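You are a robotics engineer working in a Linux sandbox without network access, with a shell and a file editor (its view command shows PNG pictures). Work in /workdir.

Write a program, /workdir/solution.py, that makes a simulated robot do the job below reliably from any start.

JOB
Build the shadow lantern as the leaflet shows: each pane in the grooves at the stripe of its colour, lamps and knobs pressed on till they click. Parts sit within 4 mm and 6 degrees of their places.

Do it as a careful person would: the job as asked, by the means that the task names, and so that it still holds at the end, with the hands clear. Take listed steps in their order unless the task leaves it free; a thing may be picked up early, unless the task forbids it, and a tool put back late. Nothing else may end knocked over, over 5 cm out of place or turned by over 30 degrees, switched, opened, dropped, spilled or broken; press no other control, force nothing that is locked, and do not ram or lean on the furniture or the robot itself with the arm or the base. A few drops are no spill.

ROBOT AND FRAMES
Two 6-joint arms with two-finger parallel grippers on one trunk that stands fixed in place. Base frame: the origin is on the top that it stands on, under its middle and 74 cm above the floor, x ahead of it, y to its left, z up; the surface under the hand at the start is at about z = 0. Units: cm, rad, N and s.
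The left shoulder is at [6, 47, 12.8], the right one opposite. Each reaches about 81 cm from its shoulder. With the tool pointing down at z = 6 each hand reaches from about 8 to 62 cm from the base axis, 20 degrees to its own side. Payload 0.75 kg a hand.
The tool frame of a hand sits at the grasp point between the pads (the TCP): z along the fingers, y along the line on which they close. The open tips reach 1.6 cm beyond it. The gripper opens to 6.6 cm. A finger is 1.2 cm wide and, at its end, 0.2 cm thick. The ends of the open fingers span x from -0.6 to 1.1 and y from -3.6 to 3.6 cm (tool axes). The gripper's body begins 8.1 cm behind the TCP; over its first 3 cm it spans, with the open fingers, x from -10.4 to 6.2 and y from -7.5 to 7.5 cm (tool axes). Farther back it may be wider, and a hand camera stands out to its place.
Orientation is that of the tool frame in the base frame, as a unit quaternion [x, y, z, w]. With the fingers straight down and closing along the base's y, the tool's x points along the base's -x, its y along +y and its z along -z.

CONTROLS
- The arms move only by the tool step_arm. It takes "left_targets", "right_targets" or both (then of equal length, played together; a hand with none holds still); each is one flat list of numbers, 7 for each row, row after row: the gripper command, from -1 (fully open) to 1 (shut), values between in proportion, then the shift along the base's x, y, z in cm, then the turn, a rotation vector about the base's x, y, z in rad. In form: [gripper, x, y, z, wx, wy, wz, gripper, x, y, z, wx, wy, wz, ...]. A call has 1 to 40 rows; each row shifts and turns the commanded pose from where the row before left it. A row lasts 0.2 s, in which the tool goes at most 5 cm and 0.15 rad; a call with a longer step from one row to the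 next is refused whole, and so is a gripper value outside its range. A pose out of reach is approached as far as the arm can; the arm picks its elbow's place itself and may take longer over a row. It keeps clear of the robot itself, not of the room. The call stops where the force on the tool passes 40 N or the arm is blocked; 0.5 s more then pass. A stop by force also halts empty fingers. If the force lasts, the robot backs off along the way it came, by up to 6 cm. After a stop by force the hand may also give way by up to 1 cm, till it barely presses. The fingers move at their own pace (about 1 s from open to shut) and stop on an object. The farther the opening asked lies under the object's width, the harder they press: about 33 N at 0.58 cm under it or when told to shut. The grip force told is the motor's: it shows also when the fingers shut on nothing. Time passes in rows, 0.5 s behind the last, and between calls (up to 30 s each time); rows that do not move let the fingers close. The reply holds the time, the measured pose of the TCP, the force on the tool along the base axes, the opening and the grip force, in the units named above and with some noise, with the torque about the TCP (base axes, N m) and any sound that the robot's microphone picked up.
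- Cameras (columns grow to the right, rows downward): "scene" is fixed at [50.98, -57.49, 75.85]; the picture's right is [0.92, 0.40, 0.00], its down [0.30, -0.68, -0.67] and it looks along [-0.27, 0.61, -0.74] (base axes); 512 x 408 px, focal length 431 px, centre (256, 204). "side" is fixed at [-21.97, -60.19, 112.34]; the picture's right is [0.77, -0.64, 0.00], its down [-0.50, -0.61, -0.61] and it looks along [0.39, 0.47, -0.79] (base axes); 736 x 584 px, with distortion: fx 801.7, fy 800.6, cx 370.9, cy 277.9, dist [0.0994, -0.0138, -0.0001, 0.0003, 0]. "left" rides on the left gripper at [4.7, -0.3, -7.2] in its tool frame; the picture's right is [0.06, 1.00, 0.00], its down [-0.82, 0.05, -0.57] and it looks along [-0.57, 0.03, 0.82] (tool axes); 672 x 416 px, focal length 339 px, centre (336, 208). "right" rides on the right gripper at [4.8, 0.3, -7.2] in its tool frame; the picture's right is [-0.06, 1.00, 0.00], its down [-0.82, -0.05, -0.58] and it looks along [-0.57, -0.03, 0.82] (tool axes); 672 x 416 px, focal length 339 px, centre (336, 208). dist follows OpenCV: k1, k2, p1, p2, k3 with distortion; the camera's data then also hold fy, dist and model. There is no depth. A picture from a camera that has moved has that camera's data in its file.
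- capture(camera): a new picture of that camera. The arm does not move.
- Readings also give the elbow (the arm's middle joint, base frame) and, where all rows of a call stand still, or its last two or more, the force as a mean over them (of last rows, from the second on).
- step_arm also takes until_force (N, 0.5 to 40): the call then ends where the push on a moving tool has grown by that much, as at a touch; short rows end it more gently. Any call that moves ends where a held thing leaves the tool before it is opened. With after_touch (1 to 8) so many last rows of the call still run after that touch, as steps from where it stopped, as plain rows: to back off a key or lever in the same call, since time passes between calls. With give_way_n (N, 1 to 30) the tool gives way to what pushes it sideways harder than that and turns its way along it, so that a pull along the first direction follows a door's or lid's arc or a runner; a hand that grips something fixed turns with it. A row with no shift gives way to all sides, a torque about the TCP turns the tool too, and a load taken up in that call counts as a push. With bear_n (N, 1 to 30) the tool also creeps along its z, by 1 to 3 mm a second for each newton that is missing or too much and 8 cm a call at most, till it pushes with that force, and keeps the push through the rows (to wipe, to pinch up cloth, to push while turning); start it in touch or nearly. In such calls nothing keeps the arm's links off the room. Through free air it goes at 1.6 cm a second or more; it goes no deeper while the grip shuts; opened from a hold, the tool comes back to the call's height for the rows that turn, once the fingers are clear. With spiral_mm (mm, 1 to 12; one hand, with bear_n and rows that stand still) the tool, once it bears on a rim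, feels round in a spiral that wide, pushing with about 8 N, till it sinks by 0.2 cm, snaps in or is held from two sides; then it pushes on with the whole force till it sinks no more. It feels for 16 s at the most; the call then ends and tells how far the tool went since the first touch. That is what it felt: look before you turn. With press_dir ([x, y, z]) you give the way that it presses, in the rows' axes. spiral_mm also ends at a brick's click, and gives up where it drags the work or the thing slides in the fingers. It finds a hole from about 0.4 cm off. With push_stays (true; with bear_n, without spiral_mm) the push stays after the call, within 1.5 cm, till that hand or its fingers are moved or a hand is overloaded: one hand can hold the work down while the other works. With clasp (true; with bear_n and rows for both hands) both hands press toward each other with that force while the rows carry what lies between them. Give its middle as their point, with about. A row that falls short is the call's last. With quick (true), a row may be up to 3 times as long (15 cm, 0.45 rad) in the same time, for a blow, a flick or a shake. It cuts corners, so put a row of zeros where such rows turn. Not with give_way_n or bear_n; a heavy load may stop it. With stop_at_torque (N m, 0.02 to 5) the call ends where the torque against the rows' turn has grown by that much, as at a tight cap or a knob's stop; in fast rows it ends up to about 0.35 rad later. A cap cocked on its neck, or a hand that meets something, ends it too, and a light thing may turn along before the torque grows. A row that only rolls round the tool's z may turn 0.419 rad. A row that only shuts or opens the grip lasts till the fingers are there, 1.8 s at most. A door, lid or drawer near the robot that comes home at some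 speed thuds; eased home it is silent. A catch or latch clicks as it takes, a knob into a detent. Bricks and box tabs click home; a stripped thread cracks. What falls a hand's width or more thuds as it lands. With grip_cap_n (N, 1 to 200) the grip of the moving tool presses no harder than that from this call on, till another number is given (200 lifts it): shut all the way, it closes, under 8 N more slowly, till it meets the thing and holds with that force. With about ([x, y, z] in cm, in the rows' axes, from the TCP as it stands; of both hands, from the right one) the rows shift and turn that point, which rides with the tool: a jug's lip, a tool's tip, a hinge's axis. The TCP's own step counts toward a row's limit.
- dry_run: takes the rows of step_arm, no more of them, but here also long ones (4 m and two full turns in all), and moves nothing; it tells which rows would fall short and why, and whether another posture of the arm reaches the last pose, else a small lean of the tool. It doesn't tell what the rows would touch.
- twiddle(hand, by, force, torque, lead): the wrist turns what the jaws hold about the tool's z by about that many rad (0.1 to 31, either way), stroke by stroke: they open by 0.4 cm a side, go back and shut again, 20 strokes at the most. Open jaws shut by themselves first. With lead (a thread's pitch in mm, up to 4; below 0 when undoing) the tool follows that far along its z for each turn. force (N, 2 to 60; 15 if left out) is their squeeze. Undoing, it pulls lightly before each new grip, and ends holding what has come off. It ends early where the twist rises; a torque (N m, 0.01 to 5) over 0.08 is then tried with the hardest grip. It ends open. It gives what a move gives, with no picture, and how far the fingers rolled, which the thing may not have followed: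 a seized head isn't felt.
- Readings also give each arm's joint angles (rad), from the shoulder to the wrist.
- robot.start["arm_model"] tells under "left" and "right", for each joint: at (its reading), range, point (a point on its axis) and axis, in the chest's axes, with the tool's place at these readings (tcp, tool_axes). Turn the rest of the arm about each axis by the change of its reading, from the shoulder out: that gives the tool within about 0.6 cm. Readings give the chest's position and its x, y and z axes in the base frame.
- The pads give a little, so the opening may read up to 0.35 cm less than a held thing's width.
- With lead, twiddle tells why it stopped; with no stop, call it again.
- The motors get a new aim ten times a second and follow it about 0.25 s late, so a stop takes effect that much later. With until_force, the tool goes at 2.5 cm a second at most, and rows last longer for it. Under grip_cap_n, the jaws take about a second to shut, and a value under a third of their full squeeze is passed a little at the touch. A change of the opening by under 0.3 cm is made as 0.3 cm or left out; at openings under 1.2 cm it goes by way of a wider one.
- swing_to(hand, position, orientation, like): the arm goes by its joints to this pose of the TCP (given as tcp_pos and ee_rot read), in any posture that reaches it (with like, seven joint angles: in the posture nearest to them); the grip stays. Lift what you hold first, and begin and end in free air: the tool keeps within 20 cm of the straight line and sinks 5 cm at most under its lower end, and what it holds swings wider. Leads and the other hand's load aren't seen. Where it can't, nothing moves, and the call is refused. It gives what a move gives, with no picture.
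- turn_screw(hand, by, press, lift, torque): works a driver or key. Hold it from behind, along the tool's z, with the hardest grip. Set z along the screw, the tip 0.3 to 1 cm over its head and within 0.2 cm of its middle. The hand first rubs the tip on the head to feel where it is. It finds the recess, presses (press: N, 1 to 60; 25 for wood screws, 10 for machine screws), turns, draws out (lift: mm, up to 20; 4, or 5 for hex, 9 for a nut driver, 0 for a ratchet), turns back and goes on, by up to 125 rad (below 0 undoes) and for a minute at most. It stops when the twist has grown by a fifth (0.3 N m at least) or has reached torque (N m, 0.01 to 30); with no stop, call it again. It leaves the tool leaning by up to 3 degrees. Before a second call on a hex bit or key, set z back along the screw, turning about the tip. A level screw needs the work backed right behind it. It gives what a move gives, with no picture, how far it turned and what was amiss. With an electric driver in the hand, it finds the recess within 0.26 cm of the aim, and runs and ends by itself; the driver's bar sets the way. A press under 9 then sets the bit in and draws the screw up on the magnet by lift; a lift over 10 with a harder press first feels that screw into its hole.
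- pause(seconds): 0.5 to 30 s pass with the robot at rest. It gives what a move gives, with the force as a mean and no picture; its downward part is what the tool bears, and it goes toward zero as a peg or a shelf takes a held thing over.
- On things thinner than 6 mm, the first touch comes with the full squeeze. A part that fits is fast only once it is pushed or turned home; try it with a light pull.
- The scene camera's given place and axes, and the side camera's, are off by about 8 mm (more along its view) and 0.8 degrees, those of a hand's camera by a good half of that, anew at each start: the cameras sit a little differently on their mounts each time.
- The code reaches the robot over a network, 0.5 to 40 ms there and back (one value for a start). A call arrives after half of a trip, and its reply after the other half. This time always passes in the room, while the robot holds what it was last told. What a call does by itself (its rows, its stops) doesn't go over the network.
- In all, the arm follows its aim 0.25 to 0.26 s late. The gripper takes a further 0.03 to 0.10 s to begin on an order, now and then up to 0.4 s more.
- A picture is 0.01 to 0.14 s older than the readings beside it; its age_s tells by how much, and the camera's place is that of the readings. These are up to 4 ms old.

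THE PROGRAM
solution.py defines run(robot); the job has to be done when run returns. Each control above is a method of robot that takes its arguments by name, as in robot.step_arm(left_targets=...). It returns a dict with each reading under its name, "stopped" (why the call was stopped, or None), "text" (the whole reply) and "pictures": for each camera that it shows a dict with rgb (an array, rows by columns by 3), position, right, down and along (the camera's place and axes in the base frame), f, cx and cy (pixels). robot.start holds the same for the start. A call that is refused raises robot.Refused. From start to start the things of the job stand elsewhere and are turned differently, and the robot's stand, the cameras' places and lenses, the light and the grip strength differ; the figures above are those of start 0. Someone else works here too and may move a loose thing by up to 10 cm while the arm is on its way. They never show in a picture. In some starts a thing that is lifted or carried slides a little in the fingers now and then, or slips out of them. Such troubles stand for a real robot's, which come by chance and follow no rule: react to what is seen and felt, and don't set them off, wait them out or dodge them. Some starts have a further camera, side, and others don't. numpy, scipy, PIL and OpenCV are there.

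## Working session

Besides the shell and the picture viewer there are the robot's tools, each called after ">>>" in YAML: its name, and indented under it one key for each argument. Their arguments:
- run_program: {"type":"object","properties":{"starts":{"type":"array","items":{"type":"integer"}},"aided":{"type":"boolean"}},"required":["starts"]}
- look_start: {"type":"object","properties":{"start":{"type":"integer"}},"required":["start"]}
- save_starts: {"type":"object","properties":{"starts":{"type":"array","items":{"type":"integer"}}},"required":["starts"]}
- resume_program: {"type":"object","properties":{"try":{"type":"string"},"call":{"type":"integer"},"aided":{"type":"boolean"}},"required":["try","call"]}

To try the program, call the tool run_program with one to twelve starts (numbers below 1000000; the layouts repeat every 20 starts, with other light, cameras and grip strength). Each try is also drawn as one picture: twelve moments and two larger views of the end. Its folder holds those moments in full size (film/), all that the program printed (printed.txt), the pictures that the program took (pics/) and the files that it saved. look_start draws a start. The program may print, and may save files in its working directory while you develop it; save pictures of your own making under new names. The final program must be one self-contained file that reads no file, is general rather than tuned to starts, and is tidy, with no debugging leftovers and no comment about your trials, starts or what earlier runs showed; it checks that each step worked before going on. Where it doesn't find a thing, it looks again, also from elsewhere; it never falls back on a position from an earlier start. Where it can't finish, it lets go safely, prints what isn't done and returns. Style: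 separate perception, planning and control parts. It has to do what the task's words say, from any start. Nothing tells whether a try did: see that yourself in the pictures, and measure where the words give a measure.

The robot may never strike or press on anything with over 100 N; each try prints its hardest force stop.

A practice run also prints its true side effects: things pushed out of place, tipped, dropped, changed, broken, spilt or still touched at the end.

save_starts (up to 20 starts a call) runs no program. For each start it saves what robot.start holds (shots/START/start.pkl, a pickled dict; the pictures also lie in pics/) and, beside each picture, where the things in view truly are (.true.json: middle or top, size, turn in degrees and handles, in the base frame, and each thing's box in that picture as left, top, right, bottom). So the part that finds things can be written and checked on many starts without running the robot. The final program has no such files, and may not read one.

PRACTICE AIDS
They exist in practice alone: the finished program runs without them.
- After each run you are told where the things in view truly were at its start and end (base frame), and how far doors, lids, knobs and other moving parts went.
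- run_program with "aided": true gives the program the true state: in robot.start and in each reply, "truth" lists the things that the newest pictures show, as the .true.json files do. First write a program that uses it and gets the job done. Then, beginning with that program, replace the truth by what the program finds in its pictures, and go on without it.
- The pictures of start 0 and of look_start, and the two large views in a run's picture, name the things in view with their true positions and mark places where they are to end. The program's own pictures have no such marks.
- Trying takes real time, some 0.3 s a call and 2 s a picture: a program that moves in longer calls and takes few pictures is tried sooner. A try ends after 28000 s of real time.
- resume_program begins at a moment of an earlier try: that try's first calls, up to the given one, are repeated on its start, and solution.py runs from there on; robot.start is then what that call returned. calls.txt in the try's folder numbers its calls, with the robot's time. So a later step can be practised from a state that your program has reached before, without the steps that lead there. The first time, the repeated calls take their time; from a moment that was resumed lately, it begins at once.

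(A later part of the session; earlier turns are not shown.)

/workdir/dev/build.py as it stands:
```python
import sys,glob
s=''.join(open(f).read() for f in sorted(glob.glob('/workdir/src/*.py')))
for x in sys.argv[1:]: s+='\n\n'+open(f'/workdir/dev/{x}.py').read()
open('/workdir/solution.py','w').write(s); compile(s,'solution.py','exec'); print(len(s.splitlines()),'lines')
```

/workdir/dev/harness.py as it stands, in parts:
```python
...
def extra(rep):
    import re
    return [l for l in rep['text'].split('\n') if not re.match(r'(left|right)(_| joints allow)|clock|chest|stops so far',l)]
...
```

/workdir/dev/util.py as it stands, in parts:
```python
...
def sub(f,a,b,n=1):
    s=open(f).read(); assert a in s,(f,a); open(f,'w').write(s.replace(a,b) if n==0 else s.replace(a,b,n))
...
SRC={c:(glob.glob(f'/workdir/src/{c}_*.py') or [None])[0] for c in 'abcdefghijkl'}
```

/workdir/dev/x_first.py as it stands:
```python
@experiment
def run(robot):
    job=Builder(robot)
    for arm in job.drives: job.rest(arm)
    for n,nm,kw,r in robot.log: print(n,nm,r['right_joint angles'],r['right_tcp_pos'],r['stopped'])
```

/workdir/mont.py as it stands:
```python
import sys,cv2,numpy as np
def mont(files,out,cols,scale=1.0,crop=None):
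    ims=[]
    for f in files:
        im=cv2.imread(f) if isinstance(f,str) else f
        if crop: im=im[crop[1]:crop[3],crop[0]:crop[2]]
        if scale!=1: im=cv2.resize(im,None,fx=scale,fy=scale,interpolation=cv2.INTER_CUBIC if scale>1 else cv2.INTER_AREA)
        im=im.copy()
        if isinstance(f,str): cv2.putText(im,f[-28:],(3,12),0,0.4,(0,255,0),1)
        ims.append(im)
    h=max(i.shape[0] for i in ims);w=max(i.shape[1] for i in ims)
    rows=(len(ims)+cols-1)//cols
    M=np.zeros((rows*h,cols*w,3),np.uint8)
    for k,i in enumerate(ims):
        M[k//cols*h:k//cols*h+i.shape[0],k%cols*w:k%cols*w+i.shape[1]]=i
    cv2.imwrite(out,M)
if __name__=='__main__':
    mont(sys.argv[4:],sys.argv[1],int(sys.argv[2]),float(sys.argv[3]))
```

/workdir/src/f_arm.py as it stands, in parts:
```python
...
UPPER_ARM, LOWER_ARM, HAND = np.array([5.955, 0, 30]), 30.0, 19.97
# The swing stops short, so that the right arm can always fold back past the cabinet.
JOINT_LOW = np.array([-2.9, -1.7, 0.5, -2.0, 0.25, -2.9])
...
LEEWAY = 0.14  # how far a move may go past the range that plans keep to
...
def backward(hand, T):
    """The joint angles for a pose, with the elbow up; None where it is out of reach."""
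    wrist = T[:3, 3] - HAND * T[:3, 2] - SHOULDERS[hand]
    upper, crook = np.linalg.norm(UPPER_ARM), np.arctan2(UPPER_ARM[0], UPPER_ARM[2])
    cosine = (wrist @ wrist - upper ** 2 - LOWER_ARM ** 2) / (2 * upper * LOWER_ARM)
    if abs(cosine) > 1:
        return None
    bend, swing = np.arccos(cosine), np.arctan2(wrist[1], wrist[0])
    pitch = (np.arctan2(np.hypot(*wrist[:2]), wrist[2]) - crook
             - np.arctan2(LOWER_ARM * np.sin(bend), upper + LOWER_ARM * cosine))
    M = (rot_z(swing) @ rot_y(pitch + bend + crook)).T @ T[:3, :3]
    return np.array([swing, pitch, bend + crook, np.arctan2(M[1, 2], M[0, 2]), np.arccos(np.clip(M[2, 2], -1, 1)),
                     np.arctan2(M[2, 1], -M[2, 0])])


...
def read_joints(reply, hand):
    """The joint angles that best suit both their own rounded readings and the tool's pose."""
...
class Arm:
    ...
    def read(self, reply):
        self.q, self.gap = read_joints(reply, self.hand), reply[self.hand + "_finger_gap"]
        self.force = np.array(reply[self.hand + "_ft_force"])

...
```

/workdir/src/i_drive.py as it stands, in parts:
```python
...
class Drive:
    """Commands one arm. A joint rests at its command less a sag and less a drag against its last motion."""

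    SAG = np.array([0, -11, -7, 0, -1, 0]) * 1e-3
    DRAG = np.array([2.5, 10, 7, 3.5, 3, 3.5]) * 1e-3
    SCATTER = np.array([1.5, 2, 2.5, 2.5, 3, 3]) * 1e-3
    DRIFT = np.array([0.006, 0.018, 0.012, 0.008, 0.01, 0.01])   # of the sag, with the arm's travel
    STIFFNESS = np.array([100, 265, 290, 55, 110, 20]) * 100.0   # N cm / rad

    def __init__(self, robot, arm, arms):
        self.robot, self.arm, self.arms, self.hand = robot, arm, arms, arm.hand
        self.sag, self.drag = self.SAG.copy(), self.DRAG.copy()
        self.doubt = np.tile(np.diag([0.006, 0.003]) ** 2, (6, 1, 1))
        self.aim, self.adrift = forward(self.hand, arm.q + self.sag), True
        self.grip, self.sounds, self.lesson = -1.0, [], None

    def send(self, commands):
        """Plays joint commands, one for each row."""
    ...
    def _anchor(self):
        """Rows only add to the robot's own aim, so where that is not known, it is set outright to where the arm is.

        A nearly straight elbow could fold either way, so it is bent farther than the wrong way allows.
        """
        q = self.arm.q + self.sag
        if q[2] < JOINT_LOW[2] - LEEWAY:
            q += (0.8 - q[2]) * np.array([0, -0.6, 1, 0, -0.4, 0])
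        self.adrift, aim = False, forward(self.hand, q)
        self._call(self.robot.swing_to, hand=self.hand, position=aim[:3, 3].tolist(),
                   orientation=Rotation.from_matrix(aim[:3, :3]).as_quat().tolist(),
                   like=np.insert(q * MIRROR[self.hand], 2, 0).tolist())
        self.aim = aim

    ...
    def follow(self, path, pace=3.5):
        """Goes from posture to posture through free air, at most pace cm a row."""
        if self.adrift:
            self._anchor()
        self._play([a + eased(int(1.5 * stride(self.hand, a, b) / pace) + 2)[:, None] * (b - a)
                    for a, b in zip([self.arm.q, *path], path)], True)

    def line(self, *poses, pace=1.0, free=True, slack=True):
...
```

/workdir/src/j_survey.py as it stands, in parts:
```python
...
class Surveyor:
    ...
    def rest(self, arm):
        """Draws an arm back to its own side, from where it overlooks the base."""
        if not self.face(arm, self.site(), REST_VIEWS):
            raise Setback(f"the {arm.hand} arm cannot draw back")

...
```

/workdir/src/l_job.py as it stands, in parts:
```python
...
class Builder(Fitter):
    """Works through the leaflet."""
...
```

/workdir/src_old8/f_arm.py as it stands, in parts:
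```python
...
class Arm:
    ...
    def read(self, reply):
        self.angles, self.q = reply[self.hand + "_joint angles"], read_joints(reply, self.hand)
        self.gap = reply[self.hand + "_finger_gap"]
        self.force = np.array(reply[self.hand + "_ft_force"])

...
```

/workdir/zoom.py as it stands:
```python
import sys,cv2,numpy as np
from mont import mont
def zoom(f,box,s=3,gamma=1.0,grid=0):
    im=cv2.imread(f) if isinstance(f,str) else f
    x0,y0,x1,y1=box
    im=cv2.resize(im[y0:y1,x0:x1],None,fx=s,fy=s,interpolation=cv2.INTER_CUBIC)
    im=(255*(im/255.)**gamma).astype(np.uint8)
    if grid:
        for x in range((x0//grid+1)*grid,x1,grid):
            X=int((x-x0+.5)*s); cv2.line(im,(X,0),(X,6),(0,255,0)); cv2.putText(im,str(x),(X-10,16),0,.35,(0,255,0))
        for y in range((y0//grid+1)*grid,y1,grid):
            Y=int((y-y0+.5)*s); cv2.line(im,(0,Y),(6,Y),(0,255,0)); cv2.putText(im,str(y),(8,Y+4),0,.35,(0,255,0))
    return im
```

>>> run_program:
  starts: [931,711]
  aided: true

```text
start 931: the program ran to its end; ended at 12 s after 4 calls; force stops 0; side effects: none; picture: runs/050_start931/film.png
truly, at the start (base frame, cm): lantern base middle [22.1, -0.6, 1.9], turned -98.0 degrees; bamboo spindle middle [36.3, -30.2, 7.2], turned -92.0 degrees; picture drum middle [27.3, -29.9, 3.9], turned -92.0 degrees; vane wheel middle [18.3, -28.7, 1.7], turned -92.0 degrees; lantern post middle [39.4, 29.5, 8.2], turned -92.0 degrees; lantern post middle [39.1, 24.5, 8.2], turned -92.0 degrees; lantern post middle [38.9, 19.5, 8.2], turned -92.0 degrees; lantern post middle [38.7, 14.5, 8.2], turned -92.0 degrees; red lantern pane middle [24.5, -18.4, 6.1], turned -92.0 degrees; yellow lantern pane middle [29.5, -18.5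, 6.1], turned -92.0 degrees; red lantern pane middle [34.5, -18.6, 6.1], turned -92.0 degrees; yellow lantern pane middle [39.5, -18.8, 6.1], turned -92.0 degrees; lantern top frame middle [23.8, 18.0, 1.6], turned -92.0 degrees; little lamp middle [17.7, -14.2, 1.8], turned -92.0 degrees; little lamp middle [17.6, -18.7, 1.8], turned -92.0 degrees; gold knob middle [18.4, 31.4, 1.7], turned -92.0 degrees
truly, at the end (base frame, cm): lantern base middle [22.1, -0.6, 1.9], turned -98.0 degrees; bamboo spindle middle [36.3, -30.2, 7.2], turned -92.0 degrees; picture drum middle [27.3, -29.9, 3.9], turned -92.0 degrees; vane wheel middle [18.3, -28.7, 1.7], turned -92.0 degrees; lantern post middle [39.4, 29.5, 8.2], turned -92.0 degrees; lantern post middle [39.1, 24.5, 8.2], turned -92.0 degrees; lantern post middle [38.9, 19.5, 8.2], turned -92.0 degrees; lantern post middle [38.7, 14.5, 8.2], turned -92.0 degrees; red lantern pane middle [24.5, -18.4, 6.1], turned -92.0 degrees; yellow lantern pane middle [29.5, -18.5, 6.1], turned -92.0 degrees; red lantern pane middle [34.5, -18.6, 6.1], turned -92.0 degrees; yellow lantern pane middle [39.5, -18.8, 6.1], turned -92.0 degrees; lantern top frame middle [23.8, 18.0, 1.6], turned -92.0 degrees; little lamp middle [17.7, -14.2, 1.8], turned -92.0 degrees; little lamp middle [17.6, -18.7, 1.8], turned -92.0 degrees; gold knob middle [18.4, 31.4, 1.7], turned -92.0 degrees
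time 9.905715227127075

start 711: the program ran to its end; ended at 11 s after 4 calls; force stops 0; side effects: none; picture: runs/050_start711/film.png
truly, at the start (base frame, cm): lantern base middle [22.1, -0.6, 1.9], turned -98.0 degrees; bamboo spindle middle [36.3, -30.2, 7.2], turned -92.0 degrees; picture drum middle [27.3, -29.9, 3.9], turned -92.0 degrees; vane wheel middle [18.3, -28.7, 1.7], turned -92.0 degrees; lantern post middle [39.4, 29.5, 8.2], turned -92.0 degrees; lantern post middle [39.1, 24.5, 8.2], turned -92.0 degrees; lantern post middle [38.9, 19.5, 8.2], turned -92.0 degrees; lantern post middle [38.7, 14.5, 8.2], turned -92.0 degrees; red lantern pane middle [24.5, -18.4, 6.1], turned -92.0 degrees; yellow lantern pane middle [29.5, -18.5, 6.1], turned -92.0 degrees; red lantern pane middle [34.5, -18.6, 6.1], turned -92.0 degrees; yellow lantern pane middle [39.5, -18.8, 6.1], turned -92.0 degrees; lantern top frame middle [23.8, 18.0, 1.6], turned -92.0 degrees; little lamp middle [17.7, -14.2, 1.8], turned -92.0 degrees; little lamp middle [17.6, -18.7, 1.8], turned -92.0 degrees; gold knob middle [18.4, 31.4, 1.7], turned -92.0 degrees
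truly, at the end (base frame, cm): lantern base middle [22.1, -0.6, 1.9], turned -98.0 degrees; bamboo spindle middle [36.3, -30.2, 7.2], turned -92.0 degrees; picture drum middle [27.3, -29.9, 3.9], turned -92.0 degrees; vane wheel middle [18.3, -28.7, 1.7], turned -92.0 degrees; lantern post middle [39.4, 29.5, 8.2], turned -92.0 degrees; lantern post middle [39.1, 24.5, 8.2], turned -92.0 degrees; lantern post middle [38.9, 19.5, 8.2], turned -92.0 degrees; lantern post middle [38.7, 14.5, 8.2], turned -92.0 degrees; red lantern pane middle [24.5, -18.4, 6.1], turned -92.0 degrees; yellow lantern pane middle [29.5, -18.5, 6.1], turned -92.0 degrees; red lantern pane middle [34.5, -18.6, 6.1], turned -92.0 degrees; yellow lantern pane middle [39.5, -18.8, 6.1], turned -92.0 degrees; lantern top frame middle [23.8, 18.0, 1.6], turned -92.0 degrees; little lamp middle [17.7, -14.2, 1.8], turned -92.0 degrees; little lamp middle [17.6, -18.7, 1.8], turned -92.0 degrees; gold knob middle [18.4, 31.4, 1.7], turned -92.0 degrees
time 8.514732360839844
```

```bash
cd /workdir && cat runs/050_start931/out.txt runs/050_start711/out.txt
```

```text
1 swing_to [0.988, 0.885, 0.0, 0.185, 0.002, 2.082, 0.983] [35.23, -2.71, 21.62] None
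2 step_arm [0.988, 0.885, 0.0, 0.187, 0.002, 2.082, 0.983] [35.23, -2.71, 21.59] None
3 swing_to [0.988, 0.925, 0.0, 0.033, 0.002, 2.211, 0.983] [34.38, -4.01, 23.42] None
4 step_arm [1.138, -0.731, 0.0, 2.147, 0.005, 1.229, -0.016] [15.81, -25.54, 26.18] None
1 swing_to [1.122, 0.848, 0.0, 0.295, 0.003, 2.03, 1.119] [28.96, 0.88, 20.65] None
2 step_arm [1.122, 0.845, 0.0, 0.302, 0.003, 2.028, 1.119] [28.94, 0.86, 20.72] None
3 swing_to [1.122, 0.564, 0.0, 0.799, 0.005, 1.824, 1.121] [27.35, -2.32, 21.17] None
4 step_arm [1.126, -0.726, 0.0, 2.147, 0.016, 1.222, -0.03] [15.97, -25.42, 26.17] None
```

```bash
cd /workdir && sed -i 's/q += (0.8 - q\[2\])/q += (1.3 - q[2])/' src/i_drive.py && sed -i 's/print(n,nm,r/print(n,nm,kw.get("position"),[l for l in extra(r)],r/' dev/x_first.py && python3 dev/build.py harness x_first
```

```text
2455 lines
```

>>> run_program:
  starts: [931]
  aided: true

```text
start 931: the program ran to its end; ended at 7 s after 4 calls; force stops 0; side effects: none; picture: runs/051_start931/film.png
truly, at the start (base frame, cm): lantern base middle [22.1, -0.6, 1.9], turned -98.0 degrees; bamboo spindle middle [36.3, -30.2, 7.2], turned -92.0 degrees; picture drum middle [27.3, -29.9, 3.9], turned -92.0 degrees; vane wheel middle [18.3, -28.7, 1.7], turned -92.0 degrees; lantern post middle [39.4, 29.5, 8.2], turned -92.0 degrees; lantern post middle [39.1, 24.5, 8.2], turned -92.0 degrees; lantern post middle [38.9, 19.5, 8.2], turned -92.0 degrees; lantern post middle [38.7, 14.5, 8.2], turned -92.0 degrees; red lantern pane middle [24.5, -18.4, 6.1], turned -92.0 degrees; yellow lantern pane middle [29.5, -18.5, 6.1], turned -92.0 degrees; red lantern pane middle [34.5, -18.6, 6.1], turned -92.0 degrees; yellow lantern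 pane middle [39.5, -18.8, 6.1], turned -92.0 degrees; lantern top frame middle [23.8, 18.0, 1.6], turned -92.0 degrees; little lamp middle [17.7, -14.2, 1.8], turned -92.0 degrees; little lamp middle [17.6, -18.7, 1.8], turned -92.0 degrees; gold knob middle [18.4, 31.4, 1.7], turned -92.0 degrees
truly, at the end (base frame, cm): lantern base middle [22.1, -0.6, 1.9], turned -98.0 degrees; bamboo spindle middle [36.3, -30.2, 7.2], turned -92.0 degrees; picture drum middle [27.3, -29.9, 3.9], turned -92.0 degrees; vane wheel middle [18.3, -28.7, 1.7], turned -92.0 degrees; lantern post middle [39.4, 29.5, 8.2], turned -92.0 degrees; lantern post middle [39.1, 24.5, 8.2], turned -92.0 degrees; lantern post middle [38.9, 19.5, 8.2], turned -92.0 degrees; lantern post middle [38.7, 14.5, 8.2], turned -92.0 degrees; red lantern pane middle [24.5, -18.4, 6.1], turned -92.0 degrees; yellow lantern pane middle [29.5, -18.5, 6.1], turned -92.0 degrees; red lantern pane middle [34.5, -18.6, 6.1], turned -92.0 degrees; yellow lantern pane middle [39.5, -18.8, 6.1], turned -92.0 degrees; lantern top frame middle [23.8, 18.0, 1.6], turned -92.0 degrees; little lamp middle [17.7, -14.2, 1.8], turned -92.0 degrees; little lamp middle [17.6, -18.7, 1.8], turned -92.0 degrees; gold knob middle [18.4, 31.4, 1.7], turned -92.0 degrees
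time 6.092049837112427
```

```bash
cd /workdir && cat runs/051_start931/out.txt
```

```text
Traceback (most recent call last):
  File "solution.py", line 1691, in _call
    reply = control(**arguments)
  File "solution.py", line 2405, in call
    rep=f(**kw); s.n+=1; s.note(rep); s.last=rep; s.clock=rep.get('clock',s.clock)
Refused: row 1 steps farther than a row can; nothing moved

The above exception was the direct cause of the following exception:

Traceback (most recent call last):
  File "solution.py", line 2436, in run
    try: body(robot)
         ~~~~^^^^^^^
  File "solution.py", line 2454, in run
    for arm in job.drives: job.rest(arm)
                           ~~~~~~~~^^^^^
  File "solution.py", line 1832, in rest
    if not self.face(arm, self.site(), REST_VIEWS):
           ~~~~~~~~~^^^^^^^^^^^^^^^^^^^^^^^^^^^^^^
  File "solution.py", line 1822, in face
    if q is not None and space.clearance(q) >= ROOM and self.try_going(arm, q):
                                                        ~~~~~~~~~~~~~~^^^^^^^^
  File "solution.py", line 1809, in try_going
    self.drives[arm].follow(path)
    ~~~~~~~~~~~~~~~~~~~~~~~^^^^^^
  File "solution.py", line 1747, in follow
    self._play([a + eased(int(1.5 * stride(self.hand, a, b) / pace) + 2)[:, None] * (b - a)
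    ~~~~~~~~~~^^^^^^^^^^^^^^^^^^^^^^^^^^^^^^^^^^^^^^^^^^^^^^^^^^^^^^^^^^^^^^^^^^^^^^^^^^^^^
  File "solution.py", line 1726, in _play
    self.send(commands + commands[-1:] + [last + self.sag] * slack)
    ~~~~~~~~~^^^^^^^^^^^^^^^^^^^^^^^^^^^^^^^^^^^^^^^^^^^^^^^^^^^^^^
  File "solution.py", line 1683, in send
    self._step(rows)
    ~~~~~~~~~~^^^^^^
  File "solution.py", line 1687, in _step
    self._call(self.robot.step_arm, **{self.hand + "_targets": [float(x) for x in rows]}, **options)
    ~~~~~~~~~~^^^^^^^^^^^^^^^^^^^^^^^^^^^^^^^^^^^^^^^^^^^^^^^^^^^^^^^^^^^^^^^^^^^^^^^^^^^^^^^^^^^^^^
  File "solution.py", line 1693, in _call
    raise Setback(f"a move of the {self.hand} arm was refused ({refusal})") from refusal
<run_path>.Setback: a move of the right arm was refused (row 1 steps farther than a row can; nothing moved)
```

```bash
cd /workdir && cp src_old8/i_drive.py src/i_drive.py && dev/p - <<'EOF'
from util import *
sub(SRC['f'],'''        self.q, self.gap = read_joints(reply, self.hand), reply[self.hand + "_finger_gap"]
''','''        self.angles, self.q = reply[self.hand + "_joint angles"], read_joints(reply, self.hand)
        self.gap = reply[self.hand + "_finger_gap"]
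''')
sub(SRC['i'],'''            self._anchor()
''','''            self._anchor()
        if self.arm.q[2] < JOINT_LOW[2] - LEEWAY:
            path = [self.arm.q + self.UNBEND, *path]
''')
sub(SRC['i'],'''    STIFFNESS = np.array([100, 265, 290, 55, 110, 20]) * 100.0   # N cm / rad
''','''    STIFFNESS = np.array([100, 265, 290, 55, 110, 20]) * 100.0   # N cm / rad
    CROOK = np.array([0, -0.24, 0.4, 0, 0, 0])  # a straight elbow bends the right way only if the hand folds with it
''')
sub(SRC['i'],'self.UNBEND','self.CROOK')
EOF
python3 dev/build.py harness x_first
```

```text
2452 lines
```

>>> run_program:
  starts: [931]
  aided: true

```text
start 931: the program ran to its end; ended at 12 s after 4 calls; force stops 0; side effects: none; picture: runs/052_start931/film.png
truly, at the start (base frame, cm): lantern base middle [22.1, -0.6, 1.9], turned -98.0 degrees; bamboo spindle middle [36.3, -30.2, 7.2], turned -92.0 degrees; picture drum middle [27.3, -29.9, 3.9], turned -92.0 degrees; vane wheel middle [18.3, -28.7, 1.7], turned -92.0 degrees; lantern post middle [39.4, 29.5, 8.2], turned -92.0 degrees; lantern post middle [39.1, 24.5, 8.2], turned -92.0 degrees; lantern post middle [38.9, 19.5, 8.2], turned -92.0 degrees; lantern post middle [38.7, 14.5, 8.2], turned -92.0 degrees; red lantern pane middle [24.5, -18.4, 6.1], turned -92.0 degrees; yellow lantern pane middle [29.5, -18.5, 6.1], turned -92.0 degrees; red lantern pane middle [34.5, -18.6, 6.1], turned -92.0 degrees; yellow lantern pane middle [39.5, -18.8, 6.1], turned -92.0 degrees; lantern top frame middle [23.8, 18.0, 1.6], turned -92.0 degrees; little lamp middle [17.7, -14.2, 1.8], turned -92.0 degrees; little lamp middle [17.6, -18.7, 1.8], turned -92.0 degrees; gold knob middle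 [18.4, 31.4, 1.7], turned -92.0 degrees
truly, at the end (base frame, cm): lantern base middle [22.1, -0.6, 1.9], turned -98.0 degrees; bamboo spindle middle [36.3, -30.2, 7.2], turned -92.0 degrees; picture drum middle [27.3, -29.9, 3.9], turned -92.0 degrees; vane wheel middle [18.3, -28.7, 1.7], turned -92.0 degrees; lantern post middle [39.4, 29.5, 8.2], turned -92.0 degrees; lantern post middle [39.1, 24.5, 8.2], turned -92.0 degrees; lantern post middle [38.9, 19.5, 8.2], turned -92.0 degrees; lantern post middle [38.7, 14.5, 8.2], turned -92.0 degrees; red lantern pane middle [24.5, -18.4, 6.1], turned -92.0 degrees; yellow lantern pane middle [29.5, -18.5, 6.1], turned -92.0 degrees; red lantern pane middle [34.5, -18.6, 6.1], turned -92.0 degrees; yellow lantern pane middle [39.5, -18.8, 6.1], turned -92.0 degrees; lantern top frame middle [23.8, 18.0, 1.6], turned -92.0 degrees; little lamp middle [17.7, -14.2, 1.8], turned -92.0 degrees; little lamp middle [17.6, -18.7, 1.8], turned -92.0 degrees; gold knob middle [18.4, 31.4, 1.7], turned -92.0 degrees
time 9.657838582992554
```

```bash
cd /workdir && cat runs/052_start931/out.txt
```

```text
1 swing_to [30.81194016604886, 28.309437452743627, 29.21309690406252] [] [0.988, 0.885, 0.0, 0.185, 0.002, 2.082, 0.983] [35.23, -2.71, 21.62] None
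2 step_arm None [] [0.988, 0.885, 0.0, 0.187, 0.002, 2.082, 0.983] [35.23, -2.71, 21.59] None
3 swing_to [35.207677833565654, -2.73563321561047, 22.3575089312547] [] [0.988, 0.885, 0.0, 0.185, 0.002, 2.082, 0.983] [35.23, -2.68, 21.58] None
4 step_arm None [] [1.133, -0.731, 0.0, 2.147, 0.012, 1.227, -0.024] [15.81, -25.54, 26.22] None
```

```bash
cd /workdir && dev/p - <<'EOF'
from util import *
sub(SRC['i'],'if self.arm.q[2] < JOINT_LOW[2] - LEEWAY:','if self.arm.q[2] < STRAIGHT + 0.08:')
sub(SRC['f'],'''# The swing stops short''','''STRAIGHT = np.arctan2(UPPER_ARM[0], UPPER_ARM[2])  # the elbow's reading when the arm is stretched out
# The swing stops short''')
sub(SRC['f'],'''    upper, crook = np.linalg.norm(UPPER_ARM), np.arctan2(UPPER_ARM[0], UPPER_ARM[2])
''','''    upper = np.linalg.norm(UPPER_ARM)
''')
sub(SRC['f'],'wrist[2]) - crook','wrist[2]) - STRAIGHT')
sub(SRC['f'],'pitch + bend + crook','pitch + bend + STRAIGHT')
sub(SRC['f'],'''    return np.array([swing, pitch, bend + crook, np.arctan2(M[1, 2], M[0, 2]), np.arccos(np.clip(M[2, 2], -1, 1)),
''','''    return np.array([swing, pitch, bend + STRAIGHT, np.arctan2(M[1, 2], M[0, 2]), np.arccos(np.clip(M[2, 2], -1, 1)),
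''')
EOF
grep -n crook src/*.py; cat > dev/x_first.py <<'EOF'
@experiment
def run(robot):
    job=Builder(robot); arm=job.scene.arms['right']; job.rest(job.scene.arms['left']); job.drives[arm].follow([]); job.rest(arm)
    for n,nm,kw,r in robot.log: print(n,nm,extra(r),r['right_joint angles'],r['right_tcp_pos'],r['stopped'])
EOF
python3 dev/build.py harness x_first
```

```text
2452 lines
```

>>> run_program:
  starts: [931]
  aided: true

```text
start 931: the program ran to its end; ended at 13 s after 5 calls; force stops 0; side effects: none; picture: runs/053_start931/film.png
truly, at the start (base frame, cm): lantern base middle [22.1, -0.6, 1.9], turned -98.0 degrees; bamboo spindle middle [36.3, -30.2, 7.2], turned -92.0 degrees; picture drum middle [27.3, -29.9, 3.9], turned -92.0 degrees; vane wheel middle [18.3, -28.7, 1.7], turned -92.0 degrees; lantern post middle [39.4, 29.5, 8.2], turned -92.0 degrees; lantern post middle [39.1, 24.5, 8.2], turned -92.0 degrees; lantern post middle [38.9, 19.5, 8.2], turned -92.0 degrees; lantern post middle [38.7, 14.5, 8.2], turned -92.0 degrees; red lantern pane middle [24.5, -18.4, 6.1], turned -92.0 degrees; yellow lantern pane middle [29.5, -18.5, 6.1], turned -92.0 degrees; red lantern pane middle [34.5, -18.6, 6.1], turned -92.0 degrees; yellow lantern pane middle [39.5, -18.8, 6.1], turned -92.0 degrees; lantern top frame middle [23.8, 18.0, 1.6], turned -92.0 degrees; little lamp middle [17.7, -14.2, 1.8], turned -92.0 degrees; little lamp middle [17.6, -18.7, 1.8], turned -92.0 degrees; gold knob middle [18.4, 31.4, 1.7], turned -92.0 degrees
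truly, at the end (base frame, cm): lantern base middle [22.1, -0.6, 1.9], turned -98.0 degrees; bamboo spindle middle [36.3, -30.2, 7.2], turned -92.0 degrees; picture drum middle [27.3, -29.9, 3.9], turned -92.0 degrees; vane wheel middle [18.3, -28.7, 1.7], turned -92.0 degrees; lantern post middle [39.4, 29.5, 8.2], turned -92.0 degrees; lantern post middle [39.1, 24.5, 8.2], turned -92.0 degrees; lantern post middle [38.9, 19.5, 8.2], turned -92.0 degrees; lantern post middle [38.7, 14.5, 8.2], turned -92.0 degrees; red lantern pane middle [24.5, -18.4, 6.1], turned -92.0 degrees; yellow lantern pane middle [29.5, -18.5, 6.1], turned -92.0 degrees; red lantern pane middle [34.5, -18.6, 6.1], turned -92.0 degrees; yellow lantern pane middle [39.5, -18.8, 6.1], turned -92.0 degrees; lantern top frame middle [23.8, 18.0, 1.6], turned -92.0 degrees; little lamp middle [17.7, -14.2, 1.8], turned -92.0 degrees; little lamp middle [17.6, -18.7, 1.8], turned -92.0 degrees; gold knob middle [18.4, 31.4, 1.7], turned -92.0 degrees
time 9.985925197601318
```

```bash
cd /workdir && cat runs/053_start931/out.txt
```

```text
1 swing_to [] [0.988, 0.885, 0.0, 0.185, 0.002, 2.082, 0.983] [35.23, -2.71, 21.62] None
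2 step_arm [] [0.988, 0.885, 0.0, 0.187, 0.002, 2.082, 0.983] [35.23, -2.71, 21.59] None
3 swing_to [] [0.988, 0.89, 0.0, 0.176, 0.002, 2.086, 0.983] [35.23, -2.68, 21.58] None
4 step_arm [] [0.988, 0.66, 0.0, 0.586, 0.003, 2.079, 0.984] [32.34, -7.02, 22.83] None
5 step_arm [] [1.133, -0.744, 0.0, 2.142, 0.01, 1.23, -0.026] [15.76, -25.67, 26.71] None
```

```bash
cd /workdir && for r in runs/03[2-9]* runs/04[1369]*; do f=$r/out.txt; [ -f $f ] || f=$r/printed.txt; s=$(grep -h '^Setback\|^Not fin' $f | cut -c10-70 | tr '\n' '|'); fl=$(grep -c FAULT $f); [ -n "$s" ] && [ $fl = 0 ] && echo "${r:5}: ${s:0:400}"; done
```

```text
032_start503: the yellow pane does not sit right.|
032_start505: the right arm was stopped (None).|
032_start511: the vane wheel is no longer seen in the fingers.|the base is not where it was.|
032_start517: the vane wheel is not seen at its seat.|the vane wheel is not where it was.|the vane wheel is not where it was.|the vane wheel is not where it was.|the vane wheel is not where it was.|the vane wheel is not where it was.|hed: the vane wheel could not be seated. Still to be seated: |
034_start705: the vane wheel has slid in the fingers.|
034_start706: the yellow pane does not sit right.|
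034_start707: the right arm was stopped (None).|
038_start711: the left arm was stopped (stopped in row 5 (left hand): the f|the base is nowhere to be seen.|the base is nowhere to be seen.|the base is nowhere to be seen.|the base is nowhere to be seen.|the base is nowhere to be seen.|hed: the knob could not be seated. Still to be seated: knob, |
038_start715: the right arm was stopped (None).|
043_start923: the red pane does not seem to sit right.|
043_start924: the left arm was stopped (stopped in row 7 (left hand): the h|
043_start927: the left arm was stopped (stopped in row 7 (left hand): the h|
043_start929: the right arm was stopped (out of reach).|
046_start931: the right arm was stopped (stopped in row 17 (right hand): th|the knob does not find its seat.|the knob does not find its seat.|
049_start1012: the red pane does not seem to sit right.|
049_start931: the right arm was stopped (stopped in row 18 (right hand): th|the right arm was stopped (stopped in row 26 (right hand): th|
```

```bash
cd /workdir; ls; ls src dev old; wc -l src/*.py solution.py old/final_b.py; cat dev/final.py
```

```text
dev
mont.py
old
pics
runs
shots
solution.py
src
src_old1
src_old2
src_old3
src_old4
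src_old5
src_old6
src_old7
src_old8
start0
summ.py
v
zoom.py
dev:
E.pkl
a1.py
a2.py
a4.py
a5.py
a6.py
aim.py
around.py
brief.sh
build.py
c1.pkl
c1.py
c2.py
c3.py
c4.py
c5.py
c6.py
calls.py
cov.py
dr.py
e1.py
e2.py
e3.py
e4.py
ends.py
ent.py
ev.py
evd.py
evs.py
evv.sh
f1.py
final.py
hand.py
harness.py
j1.py
j2.py
jm.py
k1.py
k2.py
k3.py
k4.py
k5.py
k6.py
k7.py
kin.py
lastpics.py
m1.pkl
m1.py
m2.py
m3.py
m4.py
m_base.py
m_finger.py
meas.py
mid.py
p
p1.py
p2.py
p3.py
part.sh
peek.py
r1.py
r2.py
rp.py
s2.py
sag.py
sh.py
sum.py
t1.py
t10.py
t11.py
t12.py
t13.py
t14.py
t15.py
t16.py
t17.py
t18.py
t19.py
t2.py
t20.py
t3.py
t4.py
t5.py
t6.py
t7.py
t8.py
t9.py
tailrun.sh
tt.py
util.py
v1.py
v2.py
v3.py
v4.py
v5.py
x_exp.py
x_fault.py
x_first.py
x_hand.py
x_id.py
x_id2.py
x_show.py
x_slot.py
x_survey.py
x_sw.py
xlib.py

old:
final_a.py
final_b.py
src1

src:
a_geometry.py
b_shapes.py
c_parts.py
d_fitting.py
e_kit.py
f_arm.py
g_scene.py
h_planning.py
i_drive.py
j_survey.py
k_builder.py
l_job.py
   158 src/a_geometry.py
   135 src/b_shapes.py
   140 src/c_parts.py
   394 src/d_fitting.py
   128 src/e_kit.py
   149 src/f_arm.py
   276 src/g_scene.py
   268 src/h_planning.py
   125 src/i_drive.py
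   158 src/j_survey.py
   282 src/k_builder.py
   175 src/l_job.py
  2452 solution.py
  2345 old/final_b.py
  7185 total
import glob,re,ast,builtins
out=[]
for l in ''.join(open(f).read() for f in sorted(glob.glob('/workdir/src/*.py'))).split('\n'):
    if l.endswith('# DBG'): continue
    m=re.match(r'(\s*).*  # ALT (.*)',l)
    out.append(m.group(1)+m.group(2) if m else l)
s=re.sub(r'\n{4,}','\n\n\n','\n'.join(out))
open('/workdir/solution.py','w').write(s); tree=ast.parse(s); print(len(s.splitlines()),'lines')
g={}; exec(compile(s,'solution.py','exec'),g)
import symtable
def walk(t):
    for y in t.get_symbols():
        if y.is_global() and y.is_referenced() and y.get_name() not in g and not hasattr(builtins,y.get_name()): print('undefined',y.get_name(),t.get_name())
        if t.get_type()=='function' and y.is_local() and not y.is_referenced() and not y.is_parameter() and y.get_name()!='_' and not any(y.get_name() in [z.get_name() for z in c.get_symbols()] for c in kids(t)): print('unused local',y.get_name(),t.get_name())
    for c in t.get_children(): walk(c)
def kids(t): return [k for c in t.get_children() for k in [c]+kids(c)]
walk(symtable.symtable(s,'s','exec'))
words=re.findall(r'\w+',s)
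for n in ast.walk(tree):
    names=[n.name] if isinstance(n,(ast.FunctionDef,ast.ClassDef)) else [x.id for t in n.targets for x in ast.walk(t) if isinstance(x,ast.Name) and x.id.isupper()] if isinstance(n,ast.Assign) else [a.asname or a.name for a in n.names] if isinstance(n,(ast.Import,ast.ImportFrom)) else []
    for x in names:
        if words.count(x)<2 and not x.startswith('__') and x!='run': print('never used',x)
print('long lines',sum(len(l)>120 for l in s.split('\n')))
```

```bash
cd /workdir; dev/p dev/final.py; cp solution.py old/final_c.py; grep -n -i -E "DBG|ALT|truth|open\(|pickle|imwrite|trial|start [0-9]" solution.py | head; diff old/final_b.py solution.py
```

```text
2355 lines
undefined x top
undefined y top
undefined side top
undefined k top
undefined ring top
undefined lean top
undefined z top
unused local name genexpr
unused local around turned
unused local inward _detours
unused local side _waypoints
unused local chance _waypoints
unused local scale _waypoints
unused local spaces plans_for
unused local wide plans_for
unused local narrow plans_for
unused local retreat plan_move
unused local level mouth
unused local chain misgiving
unused local cov misgiving
unused local way seek
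unused local kinds missing
unused local turn scan
long lines 0
625:        """The contrast found with the points at these pixels, given as points x trials x 2."""
735:    trials = np.array(list(itertools.product(*grid)))
736:    trials = trials[np.linalg.norm(trials, axis=1) < 3.3]
737:    support = -0.5 * np.square(trials).sum(1)
739:        at = contour.pixel[:, None] + (flow @ ways.T @ trials.T).transpose(0, 2, 1)
744:        fits.append(Fit(belief, shots, (max(5, pitch * 1.5), 3), root @ (ways.T @ trials[k])))
745:        taken = np.linalg.norm((trials - trials[k]) * sizes, axis=1) < 2.2 * pitch
721c721
<     """Like Fit, but first sweeps the poses over all that the belief allows."""
---
>     """Like Fit, but also begun from the best places in a sweep of the poses over all that the belief allows."""
747c747,748
<     return Fit(belief, shots, (3, 2, 1.5), max(fits, key=lambda fit: fit.score).twists)
---
>     starts = max(fits, key=lambda fit: fit.score).twists, None
>     return max((Fit(belief, shots, (3, 2, 1.5), twists) for twists in starts), key=lambda fit: fit.score)
959a961
> STRAIGHT = np.arctan2(UPPER_ARM[0], UPPER_ARM[2])  # the elbow's reading when the arm is stretched out
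994c996
<     upper, crook = np.linalg.norm(UPPER_ARM), np.arctan2(UPPER_ARM[0], UPPER_ARM[2])
---
>     upper = np.linalg.norm(UPPER_ARM)
999c1001
<     pitch = (np.arctan2(np.hypot(*wrist[:2]), wrist[2]) - crook
---
>     pitch = (np.arctan2(np.hypot(*wrist[:2]), wrist[2]) - STRAIGHT
1001,1002c1003,1004
<     M = (rot_z(swing) @ rot_y(pitch + bend + crook)).T @ T[:3, :3]
<     return np.array([swing, pitch, bend + crook, np.arctan2(M[1, 2], M[0, 2]), np.arccos(np.clip(M[2, 2], -1, 1)),
---
>     M = (rot_z(swing) @ rot_y(pitch + bend + STRAIGHT)).T @ T[:3, :3]
>     return np.array([swing, pitch, bend + STRAIGHT, np.arctan2(M[1, 2], M[0, 2]), np.arccos(np.clip(M[2, 2], -1, 1)),
1005a1008,1012
> def outreach(q):
>     """How far the wrist is from the axis of the swing; on that axis, a pose no longer tells the arm how to swing."""
>     return (rot_y(q[1]) @ (UPPER_ARM + rot_y(q[2]) @ UP * LOWER_ARM))[0]
> 
> 
1007c1014
<     return (q > JOINT_LOW - leeway).all() and (q < JOINT_HIGH + leeway).all()
---
>     return (q > JOINT_LOW - leeway).all() and (q < JOINT_HIGH + leeway).all() and outreach(q) > 3 - 10 * leeway
1447c1454,1455
<             return self.clearance(q) > min(ROOM, *(gap + 0.2 * np.linalg.norm(tool - end) for end, gap in ends)) - 0.1
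---
>             needed = min(ROOM, *(gap + 0.2 * np.linalg.norm(tool - end) for end, gap in ends)) - 0.1
>             return outreach(q) > 1.5 and self.clearance(q) > needed
1653a1662
>     CROOK = np.array([0, -0.24, 0.4, 0, 0, 0])  # a straight elbow bends the right way only if the hand folds with it
1723a1733,1734
>         if self.arm.q[2] < STRAIGHT + 0.08:
>             path = [self.arm.q + self.CROOK, *path]
2141d2151
< 
```

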